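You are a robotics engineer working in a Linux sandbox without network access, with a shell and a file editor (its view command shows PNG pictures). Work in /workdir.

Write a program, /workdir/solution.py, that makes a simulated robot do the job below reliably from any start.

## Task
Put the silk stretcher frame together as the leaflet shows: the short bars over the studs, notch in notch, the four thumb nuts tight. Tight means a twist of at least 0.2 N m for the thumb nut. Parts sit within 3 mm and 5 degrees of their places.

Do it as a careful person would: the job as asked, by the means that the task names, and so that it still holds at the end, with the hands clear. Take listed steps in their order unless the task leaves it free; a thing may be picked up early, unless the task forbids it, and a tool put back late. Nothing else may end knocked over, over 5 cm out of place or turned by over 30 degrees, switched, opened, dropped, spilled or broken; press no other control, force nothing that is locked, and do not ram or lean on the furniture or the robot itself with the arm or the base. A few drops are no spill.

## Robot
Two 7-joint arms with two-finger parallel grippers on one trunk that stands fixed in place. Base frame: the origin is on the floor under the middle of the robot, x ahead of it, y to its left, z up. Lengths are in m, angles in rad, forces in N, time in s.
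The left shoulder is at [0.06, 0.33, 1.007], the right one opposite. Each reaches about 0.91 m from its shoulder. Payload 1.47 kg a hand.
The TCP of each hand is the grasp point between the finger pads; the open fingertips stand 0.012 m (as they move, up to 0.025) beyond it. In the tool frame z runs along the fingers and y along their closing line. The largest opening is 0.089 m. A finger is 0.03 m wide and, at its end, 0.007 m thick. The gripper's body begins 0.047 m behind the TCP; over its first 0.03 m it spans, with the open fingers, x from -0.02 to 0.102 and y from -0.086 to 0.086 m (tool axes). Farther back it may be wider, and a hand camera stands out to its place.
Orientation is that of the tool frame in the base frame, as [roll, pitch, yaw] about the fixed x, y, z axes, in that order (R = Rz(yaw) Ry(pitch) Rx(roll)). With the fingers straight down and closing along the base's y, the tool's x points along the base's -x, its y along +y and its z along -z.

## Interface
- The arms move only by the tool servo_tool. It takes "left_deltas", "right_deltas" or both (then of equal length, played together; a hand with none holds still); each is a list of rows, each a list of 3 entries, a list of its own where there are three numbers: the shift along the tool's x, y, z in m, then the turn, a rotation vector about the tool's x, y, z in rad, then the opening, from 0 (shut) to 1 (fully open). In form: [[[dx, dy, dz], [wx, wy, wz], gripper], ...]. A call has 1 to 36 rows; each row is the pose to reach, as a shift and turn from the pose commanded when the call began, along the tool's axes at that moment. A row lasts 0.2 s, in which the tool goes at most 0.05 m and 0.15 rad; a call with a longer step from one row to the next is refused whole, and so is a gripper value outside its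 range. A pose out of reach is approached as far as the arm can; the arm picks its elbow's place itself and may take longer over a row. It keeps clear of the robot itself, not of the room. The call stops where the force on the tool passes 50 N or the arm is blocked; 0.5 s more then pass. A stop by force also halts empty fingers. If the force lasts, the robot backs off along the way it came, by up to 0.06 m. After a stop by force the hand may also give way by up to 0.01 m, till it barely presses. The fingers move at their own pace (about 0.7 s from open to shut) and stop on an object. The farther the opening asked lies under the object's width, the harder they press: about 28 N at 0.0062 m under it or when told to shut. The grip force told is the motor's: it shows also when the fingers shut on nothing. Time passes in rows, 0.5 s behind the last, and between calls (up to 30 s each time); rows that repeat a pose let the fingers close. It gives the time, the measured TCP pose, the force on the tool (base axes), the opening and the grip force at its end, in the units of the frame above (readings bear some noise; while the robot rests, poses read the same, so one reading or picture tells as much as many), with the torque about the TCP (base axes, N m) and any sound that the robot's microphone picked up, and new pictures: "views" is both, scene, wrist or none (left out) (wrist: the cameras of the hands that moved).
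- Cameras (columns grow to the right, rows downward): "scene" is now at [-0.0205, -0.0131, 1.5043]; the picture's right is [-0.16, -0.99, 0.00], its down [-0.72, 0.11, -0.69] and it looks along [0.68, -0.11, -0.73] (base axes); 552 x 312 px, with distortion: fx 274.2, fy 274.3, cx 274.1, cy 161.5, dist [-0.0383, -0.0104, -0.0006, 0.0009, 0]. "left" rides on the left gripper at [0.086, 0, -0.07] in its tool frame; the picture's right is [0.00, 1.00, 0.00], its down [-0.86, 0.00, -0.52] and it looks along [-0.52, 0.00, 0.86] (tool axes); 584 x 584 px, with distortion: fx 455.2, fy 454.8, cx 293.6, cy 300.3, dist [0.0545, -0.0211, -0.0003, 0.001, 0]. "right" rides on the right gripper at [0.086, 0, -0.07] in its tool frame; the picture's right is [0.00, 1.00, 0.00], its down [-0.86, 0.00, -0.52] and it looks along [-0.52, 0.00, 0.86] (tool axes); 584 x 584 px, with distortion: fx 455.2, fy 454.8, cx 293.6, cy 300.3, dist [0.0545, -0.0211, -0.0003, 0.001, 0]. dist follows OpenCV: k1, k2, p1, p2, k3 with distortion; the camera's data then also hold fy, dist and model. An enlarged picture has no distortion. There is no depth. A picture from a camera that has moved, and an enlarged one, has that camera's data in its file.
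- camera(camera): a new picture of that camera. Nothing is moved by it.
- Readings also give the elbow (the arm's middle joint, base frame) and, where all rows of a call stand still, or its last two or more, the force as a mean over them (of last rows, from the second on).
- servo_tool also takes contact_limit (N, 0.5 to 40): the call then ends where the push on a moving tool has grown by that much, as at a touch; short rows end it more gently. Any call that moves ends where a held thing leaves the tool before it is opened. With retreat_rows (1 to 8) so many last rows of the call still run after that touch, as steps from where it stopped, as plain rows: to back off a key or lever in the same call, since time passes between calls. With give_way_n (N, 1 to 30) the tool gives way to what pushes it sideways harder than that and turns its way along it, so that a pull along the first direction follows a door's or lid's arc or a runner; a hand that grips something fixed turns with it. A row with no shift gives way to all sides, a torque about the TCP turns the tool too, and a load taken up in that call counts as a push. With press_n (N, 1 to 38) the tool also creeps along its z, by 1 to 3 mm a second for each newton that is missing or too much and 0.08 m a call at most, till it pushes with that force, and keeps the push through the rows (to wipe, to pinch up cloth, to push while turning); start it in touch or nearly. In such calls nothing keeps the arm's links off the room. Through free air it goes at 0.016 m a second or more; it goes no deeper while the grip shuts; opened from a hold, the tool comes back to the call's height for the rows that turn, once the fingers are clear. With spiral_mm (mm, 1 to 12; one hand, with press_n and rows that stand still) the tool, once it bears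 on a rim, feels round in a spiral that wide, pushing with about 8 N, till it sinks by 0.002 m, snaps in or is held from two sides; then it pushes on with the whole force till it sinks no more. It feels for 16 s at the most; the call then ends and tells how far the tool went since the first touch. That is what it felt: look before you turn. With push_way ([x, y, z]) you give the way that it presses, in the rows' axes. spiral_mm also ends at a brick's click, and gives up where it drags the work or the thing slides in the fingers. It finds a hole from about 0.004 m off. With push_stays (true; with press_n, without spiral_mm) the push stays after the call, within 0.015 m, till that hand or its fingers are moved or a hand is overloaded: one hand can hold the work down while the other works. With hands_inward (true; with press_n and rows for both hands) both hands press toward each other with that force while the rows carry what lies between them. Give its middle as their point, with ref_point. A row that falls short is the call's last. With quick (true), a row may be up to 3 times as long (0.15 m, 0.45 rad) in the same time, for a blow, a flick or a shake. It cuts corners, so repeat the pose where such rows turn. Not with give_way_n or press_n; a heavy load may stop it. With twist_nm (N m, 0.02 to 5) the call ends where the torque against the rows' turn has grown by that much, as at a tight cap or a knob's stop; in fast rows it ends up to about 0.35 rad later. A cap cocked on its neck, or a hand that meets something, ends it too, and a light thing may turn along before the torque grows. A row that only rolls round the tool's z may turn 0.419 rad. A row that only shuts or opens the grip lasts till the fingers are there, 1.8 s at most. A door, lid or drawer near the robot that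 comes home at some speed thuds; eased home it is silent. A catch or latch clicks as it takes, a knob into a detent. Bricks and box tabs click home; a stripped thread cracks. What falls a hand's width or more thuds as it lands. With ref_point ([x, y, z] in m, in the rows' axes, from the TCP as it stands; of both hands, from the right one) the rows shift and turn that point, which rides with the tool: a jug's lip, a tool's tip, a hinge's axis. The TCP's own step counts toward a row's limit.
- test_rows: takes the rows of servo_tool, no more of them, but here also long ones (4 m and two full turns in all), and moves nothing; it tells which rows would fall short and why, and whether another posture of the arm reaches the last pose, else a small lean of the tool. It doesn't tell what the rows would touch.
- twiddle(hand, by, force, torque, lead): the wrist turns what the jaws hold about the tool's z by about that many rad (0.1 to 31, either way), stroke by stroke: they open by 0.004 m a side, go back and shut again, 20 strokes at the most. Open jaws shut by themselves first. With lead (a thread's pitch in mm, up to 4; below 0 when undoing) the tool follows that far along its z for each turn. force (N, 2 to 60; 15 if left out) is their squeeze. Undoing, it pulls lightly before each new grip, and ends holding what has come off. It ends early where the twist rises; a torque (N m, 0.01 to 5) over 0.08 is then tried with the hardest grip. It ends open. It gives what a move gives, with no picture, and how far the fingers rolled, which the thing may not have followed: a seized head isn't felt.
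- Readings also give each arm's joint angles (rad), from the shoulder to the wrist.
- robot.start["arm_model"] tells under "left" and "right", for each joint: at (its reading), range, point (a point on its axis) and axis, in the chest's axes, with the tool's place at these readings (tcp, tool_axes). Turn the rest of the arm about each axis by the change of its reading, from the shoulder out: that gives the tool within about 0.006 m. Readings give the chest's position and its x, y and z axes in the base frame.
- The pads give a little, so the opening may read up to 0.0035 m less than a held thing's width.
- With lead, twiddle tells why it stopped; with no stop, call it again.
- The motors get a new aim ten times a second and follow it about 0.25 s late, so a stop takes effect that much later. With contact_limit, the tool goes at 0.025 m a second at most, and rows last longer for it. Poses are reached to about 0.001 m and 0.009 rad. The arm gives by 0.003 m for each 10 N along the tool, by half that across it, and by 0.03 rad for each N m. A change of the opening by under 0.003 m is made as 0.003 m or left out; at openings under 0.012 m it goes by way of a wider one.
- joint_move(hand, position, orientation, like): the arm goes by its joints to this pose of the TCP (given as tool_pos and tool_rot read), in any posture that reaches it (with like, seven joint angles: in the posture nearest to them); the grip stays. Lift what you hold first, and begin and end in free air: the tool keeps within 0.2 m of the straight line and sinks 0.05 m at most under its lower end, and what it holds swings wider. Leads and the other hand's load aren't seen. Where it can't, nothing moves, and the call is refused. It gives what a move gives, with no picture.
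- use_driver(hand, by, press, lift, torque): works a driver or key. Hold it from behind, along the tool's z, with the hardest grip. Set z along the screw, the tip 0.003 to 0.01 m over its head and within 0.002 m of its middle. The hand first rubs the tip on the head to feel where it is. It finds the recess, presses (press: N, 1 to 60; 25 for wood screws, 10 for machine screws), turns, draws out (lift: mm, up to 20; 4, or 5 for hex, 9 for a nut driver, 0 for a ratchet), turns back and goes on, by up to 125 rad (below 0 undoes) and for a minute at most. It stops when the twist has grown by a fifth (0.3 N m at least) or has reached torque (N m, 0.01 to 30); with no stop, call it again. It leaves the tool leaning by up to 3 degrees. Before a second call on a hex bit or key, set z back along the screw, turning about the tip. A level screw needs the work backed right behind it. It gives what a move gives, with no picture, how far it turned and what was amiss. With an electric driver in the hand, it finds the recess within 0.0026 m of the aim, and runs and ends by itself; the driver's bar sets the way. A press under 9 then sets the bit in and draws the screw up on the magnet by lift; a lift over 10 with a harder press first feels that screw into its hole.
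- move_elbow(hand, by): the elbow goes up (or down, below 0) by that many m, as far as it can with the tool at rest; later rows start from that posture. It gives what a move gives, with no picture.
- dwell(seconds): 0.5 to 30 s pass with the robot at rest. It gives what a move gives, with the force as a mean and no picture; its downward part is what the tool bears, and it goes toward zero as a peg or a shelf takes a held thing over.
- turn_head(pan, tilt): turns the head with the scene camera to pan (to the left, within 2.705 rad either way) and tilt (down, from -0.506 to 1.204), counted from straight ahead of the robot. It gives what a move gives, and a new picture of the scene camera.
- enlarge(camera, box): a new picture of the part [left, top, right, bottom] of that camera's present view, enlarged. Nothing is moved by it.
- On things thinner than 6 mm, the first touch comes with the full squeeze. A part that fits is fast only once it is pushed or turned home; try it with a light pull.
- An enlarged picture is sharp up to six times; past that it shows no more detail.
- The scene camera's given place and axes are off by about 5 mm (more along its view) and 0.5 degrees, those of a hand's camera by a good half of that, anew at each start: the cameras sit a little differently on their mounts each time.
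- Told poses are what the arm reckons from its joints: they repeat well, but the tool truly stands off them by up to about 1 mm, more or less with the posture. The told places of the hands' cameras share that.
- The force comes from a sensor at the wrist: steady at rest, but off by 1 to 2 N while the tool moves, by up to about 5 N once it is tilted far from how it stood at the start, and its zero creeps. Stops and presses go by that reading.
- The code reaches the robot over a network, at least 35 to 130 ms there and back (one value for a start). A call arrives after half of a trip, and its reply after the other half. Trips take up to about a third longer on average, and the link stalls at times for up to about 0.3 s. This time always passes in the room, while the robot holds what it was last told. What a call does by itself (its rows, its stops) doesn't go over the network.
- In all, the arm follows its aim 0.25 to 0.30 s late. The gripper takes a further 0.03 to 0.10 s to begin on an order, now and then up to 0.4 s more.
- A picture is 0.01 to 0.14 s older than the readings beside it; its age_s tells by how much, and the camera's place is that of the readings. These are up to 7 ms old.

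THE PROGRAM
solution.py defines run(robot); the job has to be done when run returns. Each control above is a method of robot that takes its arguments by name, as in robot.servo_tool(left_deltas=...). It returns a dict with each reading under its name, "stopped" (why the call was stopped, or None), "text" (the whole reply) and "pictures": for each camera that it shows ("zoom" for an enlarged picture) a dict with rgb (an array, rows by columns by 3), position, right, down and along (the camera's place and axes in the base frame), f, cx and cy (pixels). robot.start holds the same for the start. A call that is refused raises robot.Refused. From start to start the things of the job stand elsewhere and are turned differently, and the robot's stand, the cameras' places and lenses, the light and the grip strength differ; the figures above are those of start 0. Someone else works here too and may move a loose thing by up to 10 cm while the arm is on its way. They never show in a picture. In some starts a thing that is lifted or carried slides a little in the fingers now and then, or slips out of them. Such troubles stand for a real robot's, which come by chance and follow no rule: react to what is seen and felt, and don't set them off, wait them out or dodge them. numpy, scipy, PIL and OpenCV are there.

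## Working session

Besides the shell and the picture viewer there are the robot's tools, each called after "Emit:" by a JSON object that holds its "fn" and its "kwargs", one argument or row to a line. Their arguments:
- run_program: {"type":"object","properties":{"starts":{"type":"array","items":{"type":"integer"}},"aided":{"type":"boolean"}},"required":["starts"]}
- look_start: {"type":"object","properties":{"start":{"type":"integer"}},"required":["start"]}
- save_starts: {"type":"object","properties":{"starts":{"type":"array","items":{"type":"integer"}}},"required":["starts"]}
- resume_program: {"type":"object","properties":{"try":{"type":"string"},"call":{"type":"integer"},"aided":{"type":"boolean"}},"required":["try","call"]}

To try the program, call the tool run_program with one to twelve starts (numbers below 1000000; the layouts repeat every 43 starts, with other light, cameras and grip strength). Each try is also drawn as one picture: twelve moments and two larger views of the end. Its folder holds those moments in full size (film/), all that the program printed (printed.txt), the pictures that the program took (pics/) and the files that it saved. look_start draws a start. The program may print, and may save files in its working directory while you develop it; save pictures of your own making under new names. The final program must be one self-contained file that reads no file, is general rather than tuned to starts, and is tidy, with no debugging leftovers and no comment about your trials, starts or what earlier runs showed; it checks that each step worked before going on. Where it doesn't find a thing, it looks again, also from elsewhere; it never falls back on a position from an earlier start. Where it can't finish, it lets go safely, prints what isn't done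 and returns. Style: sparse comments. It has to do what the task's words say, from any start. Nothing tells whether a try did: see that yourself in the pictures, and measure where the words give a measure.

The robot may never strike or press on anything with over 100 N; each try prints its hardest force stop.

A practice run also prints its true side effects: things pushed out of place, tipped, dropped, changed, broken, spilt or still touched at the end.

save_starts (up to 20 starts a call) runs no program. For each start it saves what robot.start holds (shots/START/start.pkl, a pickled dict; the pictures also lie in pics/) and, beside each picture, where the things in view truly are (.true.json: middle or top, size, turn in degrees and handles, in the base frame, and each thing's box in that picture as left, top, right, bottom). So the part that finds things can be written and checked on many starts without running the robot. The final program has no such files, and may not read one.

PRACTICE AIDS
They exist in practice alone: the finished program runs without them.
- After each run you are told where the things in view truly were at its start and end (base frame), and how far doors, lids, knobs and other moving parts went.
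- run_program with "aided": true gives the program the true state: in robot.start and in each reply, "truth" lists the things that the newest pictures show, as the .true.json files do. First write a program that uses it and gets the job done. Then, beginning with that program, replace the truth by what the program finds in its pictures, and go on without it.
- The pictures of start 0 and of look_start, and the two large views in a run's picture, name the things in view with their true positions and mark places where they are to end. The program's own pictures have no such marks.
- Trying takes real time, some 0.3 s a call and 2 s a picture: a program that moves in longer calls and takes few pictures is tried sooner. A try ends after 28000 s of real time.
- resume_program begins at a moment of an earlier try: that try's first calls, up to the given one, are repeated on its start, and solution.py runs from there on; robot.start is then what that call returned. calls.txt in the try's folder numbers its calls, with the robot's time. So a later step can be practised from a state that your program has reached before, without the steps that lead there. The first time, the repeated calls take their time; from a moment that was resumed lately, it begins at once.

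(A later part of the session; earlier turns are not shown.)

```bash
cd /workdir && cp -r src dev/src_v6 && cat build.sh && grep racking runs/037_*/notes.txt | cut -c1-200 | head -80
```

```text
#!/bin/bash
# build.sh [final | resume STATE.pkl [survey]]
cd /workdir
if [ "$1" = final ]; then cat src/[a-e]_*.py | grep -v '# DEV$' | sed 's/  # FINAL$//' > solution.py
else cat src/[a-e]_*.py src/z_dev.py | grep -v '# FINAL$' > solution.py; fi
if [ "$1" = resume ]; then python -c "
import base64,zlib,sys
print('_RESUME, _RESURVEY =', repr(base64.b64encode(zlib.compress(open('$2','rb').read()))), ',', bool('$3'))" >> solution.py; fi
python -m py_compile solution.py && wc -l solution.py
if [ "$1" = short ]; then echo "SKIP_TIGHTEN = True" >> solution.py; fi
runs/037_start54/notes.txt: 366.7 c213 racking 6.9 right
runs/037_start54/notes.txt: 380.6 c224 racking -2.3 right
runs/037_start54/notes.txt: 543.2 c290 racking -8.8 right
runs/037_start54/notes.txt: 913.6 c459 racking -11.4 right
runs/037_start56/notes.txt: 369.8 c213 racking 16.9 right
runs/037_start56/notes.txt: 384.1 c224 racking -1.7 right
runs/037_start56/notes.txt: 831.2 c408 racking -2.8 right
runs/037_start57/notes.txt: 327.6 c188 racking 15.2 right
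runs/037_start57/notes.txt: 341.3 c199 racking -3.7 right
runs/037_start57/notes.txt: 754.9 c354 racking 6.3 right
runs/037_start59/notes.txt: 607.1 c324 racking -37.9 right
runs/037_start59/notes.txt: 621.9 c335 racking -15.6 right
runs/037_start59/notes.txt: 636.0 c346 racking -15.4 right
runs/037_start59/notes.txt: 650.4 c357 racking -13.5 right
runs/037_start59/notes.txt:1073.7 c512 racking -10.2 right
runs/037_start60/notes.txt: 607.1 c318 racking 3.5 right
runs/037_start60/notes.txt: 621.6 c329 racking -11.0 right
runs/037_start60/notes.txt:1031.2 c483 racking -7.9 right
runs/037_start62/notes.txt: 528.5 c291 racking -19.7 right
runs/037_start62/notes.txt: 543.5 c303 racking -8.9 right
runs/037_start62/notes.txt: 957.8 c457 racking -13.5 right
runs/037_start63/notes.txt: 466.7 c264 racking 2.3 right
runs/037_start63/notes.txt: 481.6 c276 racking -3.3 right
runs/037_start63/notes.txt: 915.7 c447 racking 1.4 right
runs/037_start64/notes.txt: 359.9 c191 racking -9.1 right
runs/037_start64/notes.txt: 784.6 c338 racking -7.9 right
runs/037_start65/notes.txt: 343.2 c191 racking 30.8 right
runs/037_start65/notes.txt: 356.9 c202 racking -5.7 right
runs/037_start65/notes.txt: 794.4 c372 racking -0.6 right
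runs/037_start66/notes.txt: 366.8 c209 racking 20.2 right
runs/037_start66/notes.txt: 381.0 c221 racking -0.9 right
runs/037_start66/notes.txt: 398.2 c233 racking -0.9 right
runs/037_start66/notes.txt: 411.5 c244 racking -1.8 right
runs/037_start66/notes.txt: 833.6 c422 racking 10.3 right
runs/037_start67/notes.txt: 816.4 c401 racking 25.6 right
runs/037_start67/notes.txt: 831.1 c412 racking -2.5 right
runs/037_start67/notes.txt:1254.3 c571 racking -2.8 right
runs/037_start69/notes.txt: 504.3 c273 racking 0.6 right
runs/037_start69/notes.txt: 518.1 c284 racking -9.3 right
runs/037_start69/notes.txt: 911.2 c422 racking -14.9 right
```

```bash
cd /workdir && wc -l src/*.py && cat src/e_job.py
```

```text
   88 src/a_head.py
  651 src/b_vision.py
  165 src/c_arm.py
  206 src/d_plan.py
  699 src/e_job.py
  141 src/z_dev.py
 1950 total


def rolls(start, end, opening):
    """Rows that set the grip and then roll the hand about its own axis, following the thread."""
    angles = np.linspace(start, end, int(np.ceil(abs(end - start) / 0.4)) + 1)
    return [[[0.0, 0.0, angle * THREAD_LEAD], [0.0, 0.0, angle], opening / FULL_OPENING] for angle in angles.tolist()]


def is_askew(part):
    """Whether it has to be turned over before it can be used."""
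    return part.tilt > 0.1 if part.kind == "nut" else abs(part.roll) > 0.5


def misplacement(bar, target):
    """How far a long bar's studs are from the target's; a shift along the bar counts less."""
    gaps = [(nearest(bar.joints(), stud) - stud) @ target.axes() for stud in target.joints()]
    return np.abs(np.array(gaps) * [0.35, 1.0, 0.0]).max()


class Job:
    def __init__(self, robot):
        self.robot = robot
        self.arms = [Arm(robot, "left"), Arm(robot, "right")]
        self.board = self.planner = self.site = self.handled = None
        self.parts, self.tight, self.sidestep = [], [], np.zeros(3)

    # What is known

    def of(self, kind):
        return [part for part in self.parts if part.kind == kind]

    def studs(self):
        return np.array([stud for bar in self.of("long") for stud in bar.joints()]).reshape(-1, 3)

    def is_mounted(self, part):
        """Whether a short bar or a nut sits on the studs."""
        if part.kind == "nut":
            holes, is_down = [part.pos], part.tilt < 0.1 and part.pos[2] < THREAD_START + 0.003
        else:
            holes, is_down = part.joints(), part.kind == "short" and not part.is_perched()
        return is_down and all((apart(self.studs(), hole) < 0.005).any() for hole in holes)

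    def mounted(self, kind):
        return [part for part in self.of(kind) if self.is_mounted(part)]

    def loose(self, kind):
        return without(self.of(kind), *self.mounted(kind))

    def frame(self):
        return self.of("long") + self.mounted("short") + self.mounted("nut")

    def seat_near(self, point):
        """The place of the short bar at this end of the long bars."""
        one, other = (nearest(bar.joints(), point) for bar in self.of("long"))
        return Part("short", (one + other) / 2, np.arctan2(*(one - other)[1::-1]))

    def partner_of(self, bar):
        """The place of the other long bar."""
        places = np.array([bar.point(0.0, way * 2 * HOLE_AT) for way in (1, -1)])
        return Part("long", nearest(places, self.site.centre), bar.yaw)

    def free_seats(self):
        seats = [self.seat_near(end.pos) for end in self.site.ends]
        return [seat for seat in seats if all(apart(seat.pos, bar.pos) > 0.05 for bar in self.mounted("short"))]

    def reserved(self, part):
        """The ground that the part has to stay off while other bars are still to be laid."""
        if not self.site or part.kind == "long" or not without(self.loose("short"), part):
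            return []
        return self.free_seats() if self.mounted("short") else [self.site]

    def left_to_do(self):
        nuts = self.mounted("nut")
        counts = {"short bars to seat": 2 - len(self.mounted("short")), "thumb nuts to put on": 4 - len(nuts),
                  "thumb nuts to tighten": 4 - sum(nut in self.tight for nut in nuts)}
        return ", ".join(f"{what}: {count}" for what, count in counts.items() if count)

    # Moving about

    def route(self, arm, pos, yaw, lean=0.0):
        """Moves the hand over the parts, drawn back from the leaflet while it turns or goes far."""
        def drawn_back(point):
            return np.minimum(point, [self.board.front + 0.15, np.inf, np.inf])

        pos = np.asarray(pos, float)
        yaw = arm.unwound(pos, yaw)
        step = 0.03 if arm.load else 0.045
        arm.rise_to(TRAVEL)
        for is_retry in (False, True):
            if is_retry or arm.is_twisted():
                note("twisted", arm.name, arm.pos, arm.joints, is_retry, bool(arm.load))  # DEV
                start, end, side = (np.array([self.board.front + 0.04, y, 0.22]) for y in (arm.pos[1], pos[1], arm.side * 0.3))
                arm.gets_to((drawn_back(arm.pos), arm.yaw, arm.lean), (start, arm.yaw, 0.0), step=step)
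                if arm.pos[2] > 0.14 and not arm.untwist(end, yaw):
                    arm.untwist(side, arm.yaw_for(side, 0.0))
            poses = [(pos, yaw, lean)]
            if abs(yaw - arm.yaw) > 0.3 or apart(pos, arm.pos) > 0.06:
                poses = [(drawn_back(arm.pos), arm.yaw, arm.lean), (drawn_back(pos), yaw, lean)] + poses
            if arm.gets_to(*poses, step=step) and (is_retry or not arm.is_twisted()):
                return
        raise Setback(f"the {arm.name} arm does not get to its place")

    def park(self, arm):
        pos = np.array([0.3, arm.side * 0.52, 0.2])
        if apart(arm.pos, pos) > 0.02:
            self.route(arm, pos, arm.yaw_for(pos, np.clip(arm.wrist_angle(arm.pos, arm.yaw), -1.5, 1.5)))

    def travel(self, arm, pos, yaw, lean=0.0):
        """Like route, with the other hand out of the way unless it holds the frame."""
        for other in without(self.arms, arm):
            if other.opening:
                self.park(other)
        self.route(arm, pos + self.sidestep, yaw, lean)

    # Looking

    def find_bench(self):
        """Maps the bench roughly from the first pictures, or else from a new one."""
        def mapped(reply):
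            return Board([View(picture, self.arms[0].mount) for picture in reply["pictures"].values()])

        try:
            self.board = mapped(self.robot.start)
        except Setback:
            self.board = mapped(self.robot.turn_head(pan=0.0, tilt=0.9))

    def tour(self, stations):
        views = []
        for arm in sorted(self.arms, key=lambda arm: arm.side * arm.pos[1]):
            arm.opening = FULL_OPENING
            for ahead, outward, height, wrist in stations:
                pos = np.array([self.board.front + ahead, arm.side * outward, height])
                if arm.spare_reach(pos) > 0.005:
                    self.travel(arm, pos, arm.yaw_for(pos, arm.side * wrist))
                    views.append(arm.look())
        return views

    def survey(self):
        """Looks for all parts, from more places if need be, and gives whether it saw them. Known ones keep their identity."""
        views, found = [], []
        for stations in STATIONS:
            views += self.tour(stations)
            if not self.planner:
                self.get_bearings(views)
            self.confirm(found, views)
            for find_hints in (bar_hints, nut_hints):
                for hint in find_hints(views, self.board, found)[:5] if lacks(found, *COUNT) else ():
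                    part = lacks(found, *(BARS if hint.kind in BARS else [hint.kind])) and self.examine(hint, found)
                    if part:
                        admit(found, part)
                        self.confirm(found, views)
            # What is missing may lie under a bar that has fallen across it.
            is_complete, has_heap = not lacks(found, *COUNT), any(part.kind in BARS and part.is_perched() for part in found)
            note("survey", len(views), len(found), *[f"{part.kind[0]}{np.round(part.state * 1e3).astype(int).tolist()}" for part in found])  # DEV
            dev_truth(self)  # DEV
            if is_complete or has_heap:
                break
        has_bars = has_heap or not lacks(found, *BARS)
        for part in self.parts:
            admit(found, part)
        self.parts = found
        if not has_bars:
            raise Setback("a bar is not to be seen")
        return is_complete

    def confirm(self, found, views):
        """Adds those of the known parts that the views show in their places."""
        for part in without(self.parts, *found):
            if still_there(part, views, without(self.parts + found, part)):
                admit(found, part)

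    def examine(self, hint, others):
        """Looks closely, from two sides, at a place where a part may lie."""
        arm = max(self.arms, key=lambda arm: arm.spare_reach(hint.pos))
        arm.opening = FULL_OPENING
        yaw = arm.yaw_for(hint.pos, np.copysign(2.4, arm.wrist_angle(arm.pos, arm.yaw)))
        back, aside, height = (0.02, 0.035, 0.11) if hint.kind == "nut" else (0.065, 0.06, 0.2)
        views = []
        for way in (1, -1):
            pos = hint.pos - back * heading(yaw) + way * aside * heading(hint.yaw + np.pi / 2) + height * UP
            pos[0] = min(pos[0], self.board.front + 0.24)
            pos -= 1.5 * max(0.0, 0.015 - arm.spare_reach(pos)) * heading(arm.bearing(pos))
            self.travel(arm, pos, yaw)
            views.append(arm.look())
        return make_out(hint, views, others)

    def get_bearings(self, views):
        """Maps the bench, and calibrates the cameras on the parts."""
        self.board = Board(views)
        self.parts = flat_parts(views, self.board)
        if not self.parts:
            raise Setback("no part is to be seen")
        for arm in sorted(self.arms, key=lambda arm: arm.side * arm.pos[1]):
            self.calibrate(arm)
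        self.board = Board(views)
        self.planner = Planner(self.arms, self.board)

    def calibrate(self, arm):
        """Finds how the camera sits on the hand by turning it over the parts."""
        marks = np.vstack([part.pos if part.kind == "nut" else part.joints() for part in self.parts])
        spots = [np.array([self.board.front + 0.13, y, 0.12]) for y in np.arange(-0.4, 0.41, 0.02)]
        spot = max((spot for spot in spots if arm.spare_reach(spot) > 0.03 and arm.side * spot[1] > -0.15),
                   key=lambda spot: np.exp(-(apart(marks, spot) / 0.14) ** 2).sum())
        way = np.copysign(1.0, arm.wrist_angle(arm.pos, arm.yaw))
        views = []
        for wrist, lean in ((2.2, 0.0), (0.8, 0.0), (0.0, 0.5), (-0.8, 0.0), (-2.2, 0.0)):
            self.travel(arm, spot, arm.yaw_for(spot, way * wrist), lean)
            views.append(arm.look())
        before = arm.mount.copy()
        matches = [edges for edges in calibrate(self.parts, views) if (edges.support() or 0) > 0.75]
        note("calibrated", arm.name, arm.mount * 1e3, len(matches))  # DEV
        if sum(any(edges.view is view for edges in matches) for view in views) < 4:
            arm.mount[:] = before
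            raise Setback(f"the {arm.name} camera could not be calibrated")

    def expect(self, part, view, reach=0.007, free=()):
        """The part as the view shows it, where it should be."""
        edges = locate(part, view, reach, without(self.parts, part), free)
        note("expect", part.kind, (edges.part.state - part.state) * 1e3, shares(edges))  # DEV
        if not borne_out(edges):
            raise Setback(f"a {NAME[part.kind]} is not where it should be")
        return edges.part

    def measure_joint(self, bar, point, view):
        """Measures a bar of the frame at its joint near `point`, and takes the rest of the frame along."""
        joint = nearest(self.expect(bar, view).joints(), point)
        shift = joint - nearest(bar.joints(), point)
        for part in self.frame():
            part.state[:3] += shift
        return joint

    def measure_load(self, arm, view):
        """Follows any slide of the held part since it was taken."""
        part = arm.load
        seen = self.expect(part, view, 0.006, (Z, PITCH))
        seen.state[:3] -= arm.axes @ arm.fit_error[:3]
        seen.state[PITCH] -= arm.fit_error[3]
        shift, swing = seen.middle - part.middle, abs(seen.pitch - part.pitch)
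        if part.kind == "nut":
            # A nut is too small to tell its distance, so its slide is taken to go straight down.
            ray, ahead = seen.middle - view.camera()[0], heading(arm.yaw)
            seen.put(seen.middle - ray * (shift @ ahead) / (ray @ ahead), part.yaw, seen.pitch if swing > 0.06 else part.pitch)
        elif abs(shift[2]) < 0.001 and swing < 0.012:
            seen = self.expect(part, view, 0.005)
        if abs(seen.pos[2] - part.pos[2]) > 0.001 or abs(seen.pitch - part.pitch) > 0.01:  # DEV
            note("SLID", (seen.state - part.state) * 1e3)  # DEV
        part.state[:] = seen.state
        arm.hold(part)

    def inspect(self, arm, bars):
        """Measures these bars from above the site."""
        arm.opening = FULL_OPENING
        self.travel(arm, *self.site.viewpoint)
        view = arm.look()
        for bar in bars:
            bar.state[:] = self.expect(bar, view).state
        return view

    # Taking and putting

    def close_on(self, arm, part, stance, shift=0.0, lean=0.0):
        yaw = stance.yaw
        arm.opening = LOOK_OPENING
        self.travel(arm, [*grip_point(part, yaw, shift, lean)[:2], max(TRAVEL, part.heights()[1] + 0.045)], yaw, lean)
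        part.state[:] = self.expect(part, arm.look()).state
        if part.kind != "nut":
            yaw += wrap(part.yaw - yaw, np.pi)
        pos = grip_point(part, yaw, shift, lean)
        yaw = arm.unwound(pos, yaw)
        arm.opening = 2 * (HALF_WIDTH + np.clip(stance.space - 0.003, 0.0025, 0.007))
        arm.go((pos + 0.03 * UP, yaw, lean), step=0.012)
        if arm.lower((pos, yaw, lean), step=0.004) > 0.003:
            raise Setback(f"the fingers met something beside a {NAME[part.kind]}")
        arm.set_opening(0.0)
        note("closed", arm.name, part.kind, f"w {arm.width * 1e3:.1f}", arm.reply[arm.name + "_grip_force"], (arm.pos - pos) * 1e3, arm.joints)  # DEV
        if part.kind in BARS and is_askew(part):
            part.put(part.middle, part.yaw, part.pitch, np.copysign(np.pi / 2, part.roll) * (arm.width < 0.022))
        if not (0.016 if part.roll else 0.022) < arm.width < 0.031:
            raise Setback(f"the fingers did not close on the {NAME[part.kind]}")

    def take(self, plan):
        note("take", plan.arm.name, plan.part.kind, plan.part.pos * 1e3, "->", plan.target.pos * 1e3, f"cost {plan.cost:.1f} shift {plan.shift} lean {plan.lean} space {plan.pick.space:.3f}")  # DEV
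        arm, part = plan.arm, plan.part
        self.handled = part
        self.close_on(arm, part, plan.pick, plan.shift, plan.lean)
        arm.hold(part)
        if not is_askew(part):
            view = arm.look()
            part.state[:] = self.expect(part, view, 0.004, (Z, PITCH) if part.kind in BARS and part.is_perched() else ()).state
            arm.hold(part)
            # The part is not lifted yet, so any further height or tilt that a free fit finds is the fit's own error.
            error = locate(part, view, 0.0, (), (Z, PITCH)).part.state - part.state
            arm.fit_error = np.r_[error[:3] @ arm.axes, error[PITCH]]

    def carry(self, arm, target, yaw, aside=0.0):
        """Brings the held part over the target, or so far aside, and gives the picture from there."""
        pos, yaw, lean = arm.pose_for(target, yaw)
        arm.rise_to(max(TRAVEL, arm.pos[2] + 0.047))
< truncated lines 306-402 >
....012)
        arm.lower((pos, arm.yaw, 0.0))
        arm.follow([(arm.pos + 0.036 * way, arm.yaw, 0.0)], 0.004, contact_limit=8.0)
        note("toppled", arm.name, bar.state * 1e3, (arm.pos - pos) * 1e3)  # DEV
        arm.rise_to(TRAVEL)
        arm.set_opening(LOOK_OPENING)

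    def plan_delivery(self, movers, targets):
        """A direct move of one of the parts to one of the targets, after detours if there is none."""
        for _ in range(4):
            plan = self.planner.delivery(movers, targets, self.parts)
            if plan:
                return plan
            self.set_aside(min(movers, key=lambda part: self.planner.ease(part, self.parts)), [target.pos for target in targets])
        raise Setback(f"a {NAME[movers[0].kind]} cannot be brought to its place")

    def feel_onto_studs(self, arm, target, above, force):
        """Lowers the held part, trying places round the aim till it sinks over the studs."""
        for offset in (np.zeros(3), *ring(0.0013, 6), *(ring(0.0026, 7) if target.kind == "nut" else ())):
            if offset.any():
                arm.rise_to(arm.pose_for(target, arm.yaw, above)[0][2])
                self.measure_load(arm, arm.look())
            pos, yaw, lean = arm.pose_for(target, arm.yaw)
            arm.go((pos + offset + above * UP, yaw, lean), step=0.01)
            gap = arm.lower((pos + offset, yaw, lean), 0.004, force)
            note("feel", target.kind, offset[:2] * 1e3, (arm.load.pos - target.pos) * 1e3, arm.reply[arm.name + "_force"])  # DEV
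            if gap < 0.002:
                return gap
        raise Setback(f"the {NAME[target.kind]} does not go over its stud")

    # The leaflet's steps

    def unstack(self):
        """Lays parts that have fallen onto others back on the bench, the topmost first."""
        for _ in range(8):
            perched = [part for part in without(self.parts, *self.mounted("nut")) if part.is_perched()]
            if not perched:
                return
            part = max(perched, key=lambda part: part.middle[2])
            self.set_aside(part)
            if part.kind in BARS:
                self.survey()
        raise Setback("parts are left lying on each other")

    def clear_site(self):
        for _ in range(10):
            blockers = [part for part in self.loose("short") + self.loose("nut") if clearance(part.rim(), self.reserved(part)) < FINGER_ROOM]
            if not blockers:
                return
            self.set_aside(min(blockers, key=lambda part: self.planner.ease(part, self.parts)))
        raise Setback("the place for the frame does not get clear")

    def lay_long_bars(self):
        """Lays the long bars side by side, as far apart as the holes of the short bars."""
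        for attempt in range(9):
            bars = self.of("long")
            laid = [bar for bar in bars if self.mounted("short") or self.site.has_in_lane(bar)]
            if laid:
                options = [self.planner.delivery(without(bars, bar), [self.partner_of(bar)], self.parts) for bar in laid]
                plan = min(filter(None, options), key=lambda plan: plan.cost, default=None)
                plan = plan or self.plan_delivery(without(bars, laid[0]), [self.partner_of(laid[0])])
                self.inspect(plan.arm, laid)
                plan = plan._replace(target=self.partner_of(without(bars, plan.part)[0]))
                note("pair", f"{misplacement(plan.part, plan.target) * 1e3:.2f}")  # DEV
                if len(laid) == 2 and misplacement(plan.part, plan.target) < 0.0009 + 0.0001 * attempt:
                    return
            else:
                plan = self.plan_delivery(bars, self.site.lanes)
            arm = plan.arm
            self.take(plan)
            if plan.part not in laid:
                self.carry(arm, plan.target, plan.place.yaw)
                self.put_down(arm, plan.target)
            if laid:
                self.slide_to(arm, plan.target)
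            self.let_go(arm)
        raise Setback("the long bars do not come to lie parallel")

    def slide_to(self, arm, target):
        """Slides the held bar on the bench till the arm's readings put its studs at the target's."""
        for _ in range(3):
            pos, yaw, _ = arm.pose_for(target, arm.yaw)
            arm.go((np.array([*pos[:2], arm.pos[2]]), yaw, arm.lean), step=0.004)
            note("slide", f"{misplacement(arm.load, target) * 1e3:.2f}")  # DEV
            if misplacement(arm.load, target) < 0.0006:
                return

    def seat_short_bar(self):
        plan = self.plan_delivery(self.loose("short"), self.free_seats())
        arm, bar = plan.arm, plan.part
        self.take(plan)
        view = self.carry(arm, plan.target, plan.place.yaw)
        self.measure_joint(min(self.of("long"), key=lambda long: long.distance(view.camera()[0])), plan.target.pos, view)
        self.feel_onto_studs(arm, self.seat_near(plan.target.pos), 0.024, 8.0)
        self.let_go(arm)
        seen = self.expect(bar, arm.look(), 0.003, (Z, PITCH))
        if seen.joints()[:, 2].max() > 0.005 or not self.is_mounted(seen):
            raise Setback("a short bar does not sit in its notches")

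    def upright_nuts(self):
        """The loose nuts that lie collar down; one is turned over if there is none."""
        for _ in range(6):
            nuts = [nut for nut in self.loose("nut") if not is_askew(nut)]
            if nuts:
                return nuts
            self.set_aside(min(self.loose("nut"), key=lambda nut: nut.tilt))
        raise Setback("a thumb nut does not come to lie collar down")

    def start_nut(self):
        free = [stud for stud in self.studs() if all(apart(stud, nut.pos) > 0.01 for nut in self.mounted("nut"))]
        plan = self.plan_delivery(self.upright_nuts(), [Part("nut", stud + THREAD_START * UP) for stud in free])
        arm, nut, stud = plan.arm, plan.part, plan.target.pos
        self.take(plan)
        view = self.carry(arm, plan.target, arm.yaw_for(stud, 1.5), 0.04)
        stud = self.measure_joint(min(self.of("long"), key=lambda bar: bar.distance(stud)), stud, view)
        target = Part("nut", stud + THREAD_START * UP)
        arm.go(arm.pose_for(target, arm.yaw, 0.02), step=0.02)
        if self.feel_onto_studs(arm, target, 0.009, 3.0) < -0.003:
            raise Setback("a thumb nut missed its stud")
        arm.load = None
        arm.servo(rolls(0.0, 3.0, 0.0))
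        arm.release()
        arm.rise_to(TRAVEL + 0.01)
        nut.state[:] = self.expect(nut, arm.look(), 0.004).state
        nut.state[PITCH] = 0.0

    def hold_frame(self, arm):
        bar = max(self.mounted("short"), key=lambda bar: arm.side * bar.pos[1])
        self.close_on(arm, bar, self.planner.stance(arm, bar, 0.0, 0.0, without(self.parts, bar)))

    def measure_racking(self, arm):
        """The angle by which the long bars fail to lie abreast, and the yaw that the short bars have when they do."""
        nuts = self.mounted("nut")
        self.inspect(arm, self.of("long") + self.mounted("short"))
        for nut in nuts:
            nut.state[[X, Y]] = nearest(self.studs(), nut.pos)[:2]
        one, other = self.of("long")
        square = one.yaw + wrap(other.yaw - one.yaw, np.pi) / 2 + np.pi / 2
        note("racking", f"{wrap(np.arctan2(*(one.pos - other.pos)[1::-1]) - square, np.pi) * 1e3:.1f}", arm.name)  # DEV
        return wrap(np.arctan2(*(one.pos - other.pos)[1::-1]) - square, np.pi), square

    def square_frame(self, arm):
        """The notches have play, so a short bar is turned till the frame is square; tightening will add its twist."""
        for _ in range(4):
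            angle, square = self.measure_racking(arm)
            if abs(angle + TIGHTENING_TWIST) < 0.006:
                return
            self.hold_frame(arm)
            yaw = arm.yaw + wrap(square - TIGHTENING_TWIST - arm.yaw, np.pi)
            arm.go((arm.pos, yaw - np.copysign(NOTCH_PLAY, angle + TIGHTENING_TWIST), 0.0))
            arm.go((arm.pos, yaw, 0.0))
            self.let_go(arm)

    def tighten(self, arm, nut):
        """Screws a nut down stroke by stroke, and pulls it tight."""
        self.handled = nut
        arm.opening = LOOK_OPENING
        above = np.array([*nut.pos[:2], TRAVEL + 0.01])
        self.travel(arm, above, arm.yaw_for(above, -1.5))
        views = [arm.look()]
        arm.go((above, arm.yaw_for(above, 1.5), 0.0))
        views.append(arm.look())
        fits = [locate(nut, view, 0.007) for view in views]
        if not all(map(borne_out, fits)):
            raise Setback("a thumb nut is not on its stud")
        for edges in fits:
            edges.part = nut
        adjust(fits, [([(nut.state, index)], 0.01) for index in (X, Y, Z)], 8)
        note("nut at", nut.pos * 1e3, [shares(edges) for edges in fits])  # DEV
        pos = np.array([*nut.pos[:2], HEIGHT["short"] + 0.005 + TIP_LENGTH])
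        start = pos, arm.yaw_for(pos, 1.5), 0.0
        arm.opening = STROKE_OPENING
        if arm.lower(start, step=0.004) > 0.003:
            raise Setback("the fingers met something beside a thumb nut")
        for _ in range(12):
            resisted = arm.servo(2 * (rolls(0.0, 3.0, 0.0) + rolls(3.0, 0.0, STROKE_OPENING)), twist_nm=0.1)
            note("strokes", (arm.pos - pos) * 1e3, f"wrist {arm.wrist_angle(arm.pos, arm.yaw):.2f}", arm.torque, arm.reply[arm.name + "_force"], arm.reply["stopped"])  # DEV
            if resisted and self.pull_tight(arm, start):
                break
        else:
            raise Setback("a thumb nut does not get tight")
        arm.rise_to(TRAVEL + 0.01)
        nut.state[Z] = HEIGHT["short"]
        seen = self.expect(nut, arm.look(), 0.005)
        if apart(seen.pos, nut.pos) > 0.0018:
            raise Setback("a thumb nut has stuck above the bar")
        self.tight.append(nut)

    def pull_tight(self, arm, start):
        """Turns on in small steps, reading the twist at rest; ends open at `start`. Gives whether it is tight."""
        arm.set_opening(STROKE_OPENING)
        arm.go(start)
        slack = arm.torque[2]
        arm.set_opening(0.0)
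        twists = []
        while len(twists) < 36 and not (twists and max(twists) > TWIST_WANTED):
            arm.servo([arm.row(spin=[0.0, 0.0, 0.03])])
            twists.append(arm.torque[2] - slack)
        note("twists", np.array(twists), f"w {arm.width * 1e3:.1f}")  # DEV
        arm.set_opening(STROKE_OPENING)
        arm.go(start)
        return max(twists) > TWIST_NEEDED

    def tighten_nuts(self):
        """Each hand tightens the nuts on its side while the other keeps the frame from turning."""
        for arm, helper in itertools.permutations(self.arms):
            nuts = [nut for nut in without(self.mounted("nut"), *self.tight) if arm.side * (nut.pos[1] - self.site.centre[1]) > 0]
            if nuts:
                if not self.tight:
                    self.square_frame(helper)
                self.hold_frame(helper)
                for nut in nuts:
                    self.tighten(arm, nut)
                self.let_go(helper)

    def assemble(self):
        if not self.board:
            self.find_bench()
        if not dev_resumed():  # DEV
            self.survey()  # DEV
        self.survey()  # FINAL
        if self.mounted("short"):
            self.site = Site(*np.mean([bar.pos[:2] for bar in self.of("long")], axis=0))
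        elif not self.site:
            self.site = self.planner.choose_site(self.parts)
            note("site", self.site.centre * 1e3, f"front {self.board.front:.3f} cost {self.planner.site_cost(self.site, self.parts):.1f}")  # DEV
        dev_mark(self)  # DEV
        self.unstack()
        while self.loose("short"):
            dev_mark(self)  # DEV
            self.clear_site()
            self.lay_long_bars()
            self.seat_short_bar()
        while self.loose("nut"):
            dev_mark(self)  # DEV
            self.start_nut()
        dev_mark(self)  # DEV
        if SKIP_TIGHTEN: return  # DEV
        self.tighten_nuts()
        self.measure_racking(self.arms[1])  # DEV
        if not self.survey():
            raise Setback("not all parts are to be seen")
        if self.left_to_do():
            raise Setback("the last look shows that something is left to do")

    def lay_down_load(self, arm):
        """Puts the held part on the nearest free spot that the arm gets to."""
        part = arm.load
        pitch = arm.load_pitch if part.kind == "nut" and abs(arm.load_pitch) > 0.6 else 0.0
        for spot in itertools.islice(self.planner.spots(part, self.parts, self.reserved(part)), 0, 600, 12):
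            spot = Part(part.kind, spot.pos, spot.yaw, pitch, part.roll).rest_at(spot.pos)
            stance = self.planner.stance(arm, spot, 0.0, 0.0, without(self.parts, part))
            if stance.cost + self.planner.spot_cost(part, spot) < 4:
                try:
                    self.travel(arm, *arm.pose_for(spot, stance.yaw, 0.05))
                    return self.put_down(arm, spot)
                except Setback as setback:
                    print(f"Setback: {setback}.")
                    if not arm.load:
                        return

    def free_hands(self):
        """Sets down whatever is held and lifts the hands well clear. The part last handled has to be found anew."""
        for arm in self.arms:
            if arm.load and arm.load.heights()[0] > 0.005:
                self.lay_down_load(arm)
            if arm.pos[2] < 0.12:
                arm.release()
                arm.follow([(np.array([*arm.pos[:2], 0.125]), arm.yaw, arm.lean)], 0.015)
        self.parts, self.handled = without(self.parts, self.handled), None

    def start_over(self, attempt):
        """Prepares a new attempt, which looks from slightly other places than the last."""
        self.free_hands()
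        self.sidestep = -0.01 * heading(0.75 * (2 * attempt % 5 - 2))

    def withdraw(self):
        self.free_hands()
        for arm in sorted(self.arms, key=lambda arm: -arm.side * arm.pos[1]) if self.board else ():
            self.park(arm)


def run(robot):
    job = Job(robot)
    dev_start(job, robot)  # DEV
    troubles, setbacks = (Setback, robot.Refused, ValueError, IndexError), []
    while len(setbacks) < 30 and not (setbacks and setbacks.count(setbacks[-1]) > 5):
        try:
            if setbacks:
                job.start_over(len(setbacks))
                dev_mark(job)  # DEV
            job.assemble()
            print("The frame is together and its four thumb nuts are tight.")
            break
        except troubles as setback:
            print(f"Setback: {setback}.")
            dev_setback(job, setback)  # DEV
            setbacks.append((str(setback), job.left_to_do()))
    else:
        print(f"Not done. Left are {job.left_to_do() or 'the last checks'}.")
    for _ in range(3):
        try:
            return job.withdraw()
        except troubles as setback:
            print(f"Setback: {setback}.")
```

```bash
cd /workdir && sed -n 300,405p src/e_job.py
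```

```text
            return self.travel(arm, [*pos[:2], TRAVEL], yaw)
        self.travel(arm, [*(pos + aside * heading(yaw))[:2], max(TRAVEL, arm.pos[2] - 0.002)], yaw, lean)
        view = arm.look()
        self.measure_load(arm, view)
        return view

    def put_down(self, arm, target):
        arm.go(arm.pose_for(target, arm.yaw, 0.032), step=0.012)
        gap = arm.lower(arm.pose_for(target, arm.yaw), 0.002, step=0.003)
        note("put", f"{gap * 1e3:.1f}")  # DEV
        if gap > 0.005 + 0.005 * abs(np.sin(arm.lean)):
            raise Setback(f"something is in the way of the {NAME[target.kind]}")

    def let_go(self, arm, gap=0.005):
        part = arm.load
        arm.release(gap)
        if part:
            part.put(part.middle, part.yaw, 0.0, part.roll).rest_at(part.middle)
        arm.rise_to(TRAVEL)

    def plan_aside(self, part, goals):
        """The best move to a free spot; narrow spots, and at last the reserved ground, serve if nothing else does."""
        plans = []
        for reserved, gap, penalty in ((self.reserved(part), 0.028, 0), (self.reserved(part), 0.022, 1), ([], 0.022, 20)):
            spots = self.planner.spots(part, self.parts, reserved, gap)
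            if part.kind == "nut" and is_askew(part):
                plan = self.planner.tipping(part, self.parts, spots)
            else:
                plan = self.planner.detour(part, goals, self.parts, spots)
            plans.append(plan._replace(cost=plan.cost + penalty))
            if plan.cost < NO_GAIN:
                break
        return min(plans, key=lambda plan: plan.cost)

    def set_aside(self, part, goals=None, depth=0):
        """Moves a part to a free spot, from where it can reach the goals; one that is not upright is tipped there."""
        plan = self.plan_aside(part, goals or self.site.targets(part.kind))
        if plan.cost >= NO_WAY:
            return self.make_room(part, depth)
        arm, spot = plan.arm, plan.target
        self.take(plan)
        was_askew = is_askew(part)
        spot.put(spot.middle, spot.yaw, spot.pitch, part.roll).rest_at(spot.middle)
        self.carry(arm, spot, plan.place.yaw)
        self.put_down(arm, spot)
        self.let_go(arm)
        if was_askew and part.kind in BARS:
            self.topple(part)
        elif was_askew:
            seen = self.examine(Part("nut", spot.middle * [1, 1, 0]), without(self.parts, part))
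            if not seen:
                raise Setback("a thumb nut has rolled away")
            part.state[:] = seen.state

    def make_room(self, part, depth):
        """Moves the neighbour that keeps the fingers from a part, or else drags the part itself."""
        neighbour = min(without(self.parts, part), key=lambda other: other.distance(part.rim()).min())
        is_fixed = self.mounted("short") and neighbour in self.frame()
        if depth > 1 or is_fixed or part.is_perched() or neighbour.distance(part.rim()).min() > 0.02:
            self.drag(part)
        else:
            self.set_aside(neighbour, depth=depth + 1)

    def point_at(self, part, yaw):
        """Brings a hand over the part, measures the part and shuts the fingers. Gives the arm."""
        options = [(self.planner.stance(arm, part, 0.0, 0.0, [], (yaw, yaw + np.pi)), arm) for arm in self.arms]
        stance, arm = min(options, key=lambda option: option[0])
        if stance.cost >= NO_WAY:
            raise Setback(f"a {NAME[part.kind]} is out of reach")
        self.handled = part
        arm.opening = LOOK_OPENING
        self.travel(arm, [*part.middle[:2], TRAVEL + 0.01], stance.yaw)
        part.state[:] = self.expect(part, arm.look()).state
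        arm.set_opening(0.0)
        return arm

    def drag(self, part):
        """Slides a part into the open under the fingertips."""
        way = self.planner.way_out(part, self.parts)
        arm = self.point_at(part, np.arctan2(way[1], way[0]))
        note("drag", arm.name, part.kind, part.pos * 1e3, way)  # DEV
        pos = np.array([*(part.middle + 0.003 * way)[:2], part.heights()[1] + TIP_LENGTH])
        arm.go((pos + 0.012 * UP, arm.yaw, 0.0), step=0.012)
        arm.lower((pos, arm.yaw, 0.0), 0.004, 3.0)
        arm.follow([(arm.pos + 0.035 * way, arm.yaw, 0.0)], 0.004, press_n=5.0)
        note("dragged", (arm.pos - pos) * 1e3)  # DEV
        part.state[[X, Y]] += (arm.pos - pos)[:2]
        arm.rise_to(TRAVEL)
        arm.set_opening(LOOK_OPENING)

    def topple(self, bar):
        """Pushes a bar that lies on its side over onto its foot."""
        arm = self.point_at(bar, bar.yaw)
        way = np.sign(bar.roll) * heading(bar.yaw + np.pi / 2)
        pos = bar.middle - 0.024 * way + (0.01 + TIP_LENGTH) * UP
        arm.go((pos + 0.02 * UP, arm.yaw, 0.0), step=0.012)
        arm.lower((pos, arm.yaw, 0.0))
        arm.follow([(arm.pos + 0.036 * way, arm.yaw, 0.0)], 0.004, contact_limit=8.0)
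        note("toppled", arm.name, bar.state * 1e3, (arm.pos - pos) * 1e3)  # DEV
        arm.rise_to(TRAVEL)
        arm.set_opening(LOOK_OPENING)

    def plan_delivery(self, movers, targets):
        """A direct move of one of the parts to one of the targets, after detours if there is none."""
        for _ in range(4):
            plan = self.planner.delivery(movers, targets, self.parts)
```

```bash
cd /workdir && grep -n -B12 -A3 "stuck above" runs/037_start54/notes.txt | cut -c1-260; for s in 60 67 69; do echo == $s; grep -n -B4 "SETBACK\|etback" runs/037_start$s/notes.txt | cut -c1-220; done
```

```text
190- 399.2 c234 pic v062
191- 399.2 c234 nut at [443.14 -55.05  23.67] ['0.79/1.00', '1.00/1.00']
192- 412.2 c236 strokes [ 0.08  0.08 -0.21] wrist 1.50 [ 0.02  0.07 -0.01] [0.4, -0.3, 0.1] None
193- 422.4 c237 strokes [ 0.48  1.08 -0.11] wrist 1.50 [-0.03  0.07 -0.01] [0.4, 0.1, 0.4] None
194- 431.8 c238 strokes [ 0.58  0.88 -0.21] wrist 1.50 [-0.04  0.04 -0.01] [0.3, 0.1, 0.1] None
195- 443.8 c239 strokes [ 0.98  0.58 -0.41] wrist 1.50 [ 0.08 -0.01  0.  ] [-0.1, -0.9, 0.1] None
196- 454.2 c240 strokes [1.28 0.38 0.19] wrist 1.50 [-0.01  0.02 -0.01] [0.0, 0.0, -0.2] None
197- 464.1 c241 strokes [0.48 0.68 0.09] wrist 1.50 [-0.04  0.01 -0.02] [0.0, 0.0, -0.1] None
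198- 471.1 c242 strokes [-0.02  0.38 -0.01] wrist 1.03 [-0.02  0.   -0.24] [-1.2, -0.8, 0.2] stopped in row 22 (left hand): the torque grew by the amount asked; the commanded pose is now the measured one
199- 489.3 c263 twists [ 0.28  0.26  0.24  0.21  0.18  0.19  0.15  0.12  0.1   0.09  0.06  0.03  0.01 -0.02 -0.08  0.01  0.17  0.3 ] w 24.8
200- 493.5 c267 pic v063
201- 493.5 c267 expect nut [1.42 1.44 0.   0.   0.   0.  ] 1.00/1.00
202: 493.5 c267 SETBACK a thumb nut has stuck above the bar
203- 499.3 c271 mark
204- 510.1 c275 pic v064
205- 512.4 c277 pic v065
== 60
26-  82.6 c40 closed right nut w 24.9 27.6 [ 0.6  -0.13 -0.2 ] [ 0.3   0.07  0.13  2.08 -0.01  1.   -0.09]
27-  82.6 c41 pic v016
28-  82.6 c41 expect nut [ 0.27 -0.45  0.    0.    0.    0.  ] 0.81/1.00
29-  84.3 c43 STOPPED stopped in row 7 (right hand): the held thing left the tool; the commanded pose is now the measured one
30:  86.2 c43 SETBACK the thumb nut slipped out of the fingers
--
47- 146.2 c69 closed left short w 28.1 28.4 [0.11 0.29 0.07] [ 0.36  0.47  0.07  1.53 -0.04  1.15 -0.95]
48- 146.2 c70 pic v024
49- 146.2 c70 expect short [ 0.1  -0.01  0.    0.6   0.    0.  ] 0.88/0.91/-/-/-/1.00
50- 148.9 c73 STOPPED stopped in row 13 (left hand): the held thing left the tool; the commanded pose is now the measured one
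51: 152.1 c73 SETBACK the short bar slipped out of the fingers
--
126- 295.6 c156 mark
127- 295.6 c156 take right nut [ 458.98 -328.96    0.  ] -> [ 584.03 -132.98   23.5 ] cost 0.0 shift 0 lean 0.0 space 0.028
128- 303.6 c160 pic v049
129- 303.6 c160 expect nut [-6.28  5.03  0.    0.    0.    0.  ] 0.00/0.00
130: 303.6 c160 SETBACK a thumb nut is not where it should be
--
147- 359.8 c185 closed right nut w 26.4 27.3 [0.01 0.09 0.09] [-0.13 -0.25 -0.04  2.41 -0.01  0.98  0.1 ]
148- 359.8 c186 pic v057
149- 359.8 c186 expect nut [-0.49  0.1   0.    0.    0.    0.  ] 1.00/1.00
150- 361.4 c188 STOPPED stopped in row 9 (right hand): the held thing left the tool; the commanded pose is now the measured one
151: 363.7 c188 SETBACK the thumb nut slipped out of the fingers
--
192- 464.8 c243 closed right nut w 25.2 27.4 [ 0.72 -0.69 -0.52] [-0.09  0.92 -0.46  0.84  0.36  1.45  1.94]
193- 464.8 c244 pic v073
194- 464.8 c244 expect nut [-0.55 -1.46  0.    0.    0.    0.  ] 0.83/1.00
195- 467.4 c247 STOPPED stopped in row 13 (right hand): the held thing left the tool; the commanded pose is now the measured one
196: 470.5 c247 SETBACK the thumb nut slipped out of the fingers
== 67
26-  86.6 c40 closed right nut w 26.8 27.9 [-0.04 -0.52  0.14] [ 1.07  0.03 -0.44  2.12  0.02  1.    0.1 ]
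27-  86.6 c41 pic v016
28-  86.6 c41 expect nut [ 0.29 -0.12  0.    0.    0.    0.  ] 1.00/1.00
29-  86.6 c42 STOPPED stopped in row 5 (right hand): the held thing left the tool; the commanded pose is now the measured one
30:  88.2 c42 SETBACK the thumb nut slipped out of the fingers
--
52- 159.2 c73 put 0.2
53- 162.1 c75 take left short [567.75  28.63   0.  ] -> [575. 330.   0.] cost 1.2 shift 0 lean 0.0 space 0.075
54- 169.8 c79 pic v026
55- 169.8 c79 expect short [  1.48  -5.77   0.   -12.     0.     0.  ] 0.02/0.00/-/0.00/0.00/0.00
56: 169.8 c79 SETBACK a short bar is not where it should be
--
85- 257.3 c124 closed right long w 28.0 28.2 [-0.04  0.27  0.29] [ 0.2   0.12 -0.03  2.02  0.    1.01 -1.47]
86- 257.3 c125 pic v037
87- 257.3 c125 expect long [0.08 0.   0.   0.63 0.   0.  ] 0.85/0.86/-/-/-/-
88- 259.2 c127 STOPPED stopped in row 13 (right hand): the held thing left the tool; the commanded pose is now the measured one
89: 262.4 c127 SETBACK the long bar slipped out of the fingers
--
173- 461.1 c231 closed right nut w 26.4 28.0 [-0.97 -0.44  0.09] [-0.34  0.13  0.01  1.99 -0.    1.02 -0.08]
174- 461.1 c232 pic v063
175- 461.1 c232 expect nut [-0.26 -0.62  0.    0.    0.    0.  ] 1.00/1.00
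176- 464.0 c235 STOPPED stopped in row 17 (right hand): the held thing left the tool; the commanded pose is now the measured one
177: 468.0 c235 SETBACK the thumb nut slipped out of the fingers
--
205- 540.3 c272 closed right nut w 24.8 26.9 [ 0.22  0.06 -1.12] [-0.04 -0.09 -0.07  2.26 -0.01  0.98 -0.1 ]
206- 540.3 c273 pic v075
207- 540.3 c273 expect nut [0.17 0.03 0.   0.   0.   0.  ] 0.83/1.00
208- 543.3 c276 STOPPED stopped in row 18 (right hand): the held thing left the tool; the commanded pose is now the measured one
209: 547.5 c276 SETBACK the thumb nut slipped out of the fingers
--
237- 632.7 c315 closed right nut w 24.8 27.4 [0.16 0.14 0.08] [ 0.34  0.16  0.03  1.95 -0.    1.03  0.11]
238- 632.7 c316 pic v087
239- 632.7 c316 expect nut [-0.11  0.21  0.    0.    0.    0.  ] 0.79/1.00
240- 634.5 c318 STOPPED stopped in row 5 (right hand): the held thing left the tool; the commanded pose is now the measured one
241: 636.0 c318 SETBACK the thumb nut slipped out of the fingers
--
268- 744.3 c365 closed right nut w 26.8 27.6 [-0.25  0.11  0.38] [ 0.1   0.1   0.28  2.04 -0.03  1.02  0.14]
269- 744.3 c366 pic v099
270- 744.3 c366 expect nut [-0.14  0.24  0.    0.    0.    0.  ] 1.00/1.00
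271- 744.3 c367 STOPPED stopped in row 5 (right hand): the held thing left the tool; the commanded pose is now the measured one
272: 746.3 c367 SETBACK the thumb nut slipped out of the fingers
== 69
73- 179.6 c98 twisted left [0.48 0.31 0.08] [ 1.49 -0.68 -1.19  2.16 -0.65  1.33 -1.  ] True False
74- 183.4 c100 untwisted left [0.38 0.31 0.22] [ 0.06 -0.52 -0.01  2.08 -0.    1.58 -1.52]
75- 185.4 c102 pic v029
76- 185.4 c102 expect short [ -4.45   5.53   0.   -14.71   0.     0.  ] 0.04/0.00/0.00/-/0.65/0.00
77: 185.4 c102 SETBACK a short bar is not where it should be
--
127- 297.1 c161 closed left short w 27.9 27.4 [ 0.32  0.57 -0.43] [-0.43  0.33  0.71  1.82 -0.25  1.08  1.86]
128- 297.1 c162 pic v046
129- 297.1 c162 expect short [0.38 0.07 0.   1.92 0.   0.  ] 0.97/0.89/-/-/1.00/0.64
130- 297.1 c163 STOPPED stopped in row 5 (left hand): the held thing left the tool; the commanded pose is now the measured one
131: 298.5 c163 SETBACK the short bar slipped out of the fingers
```

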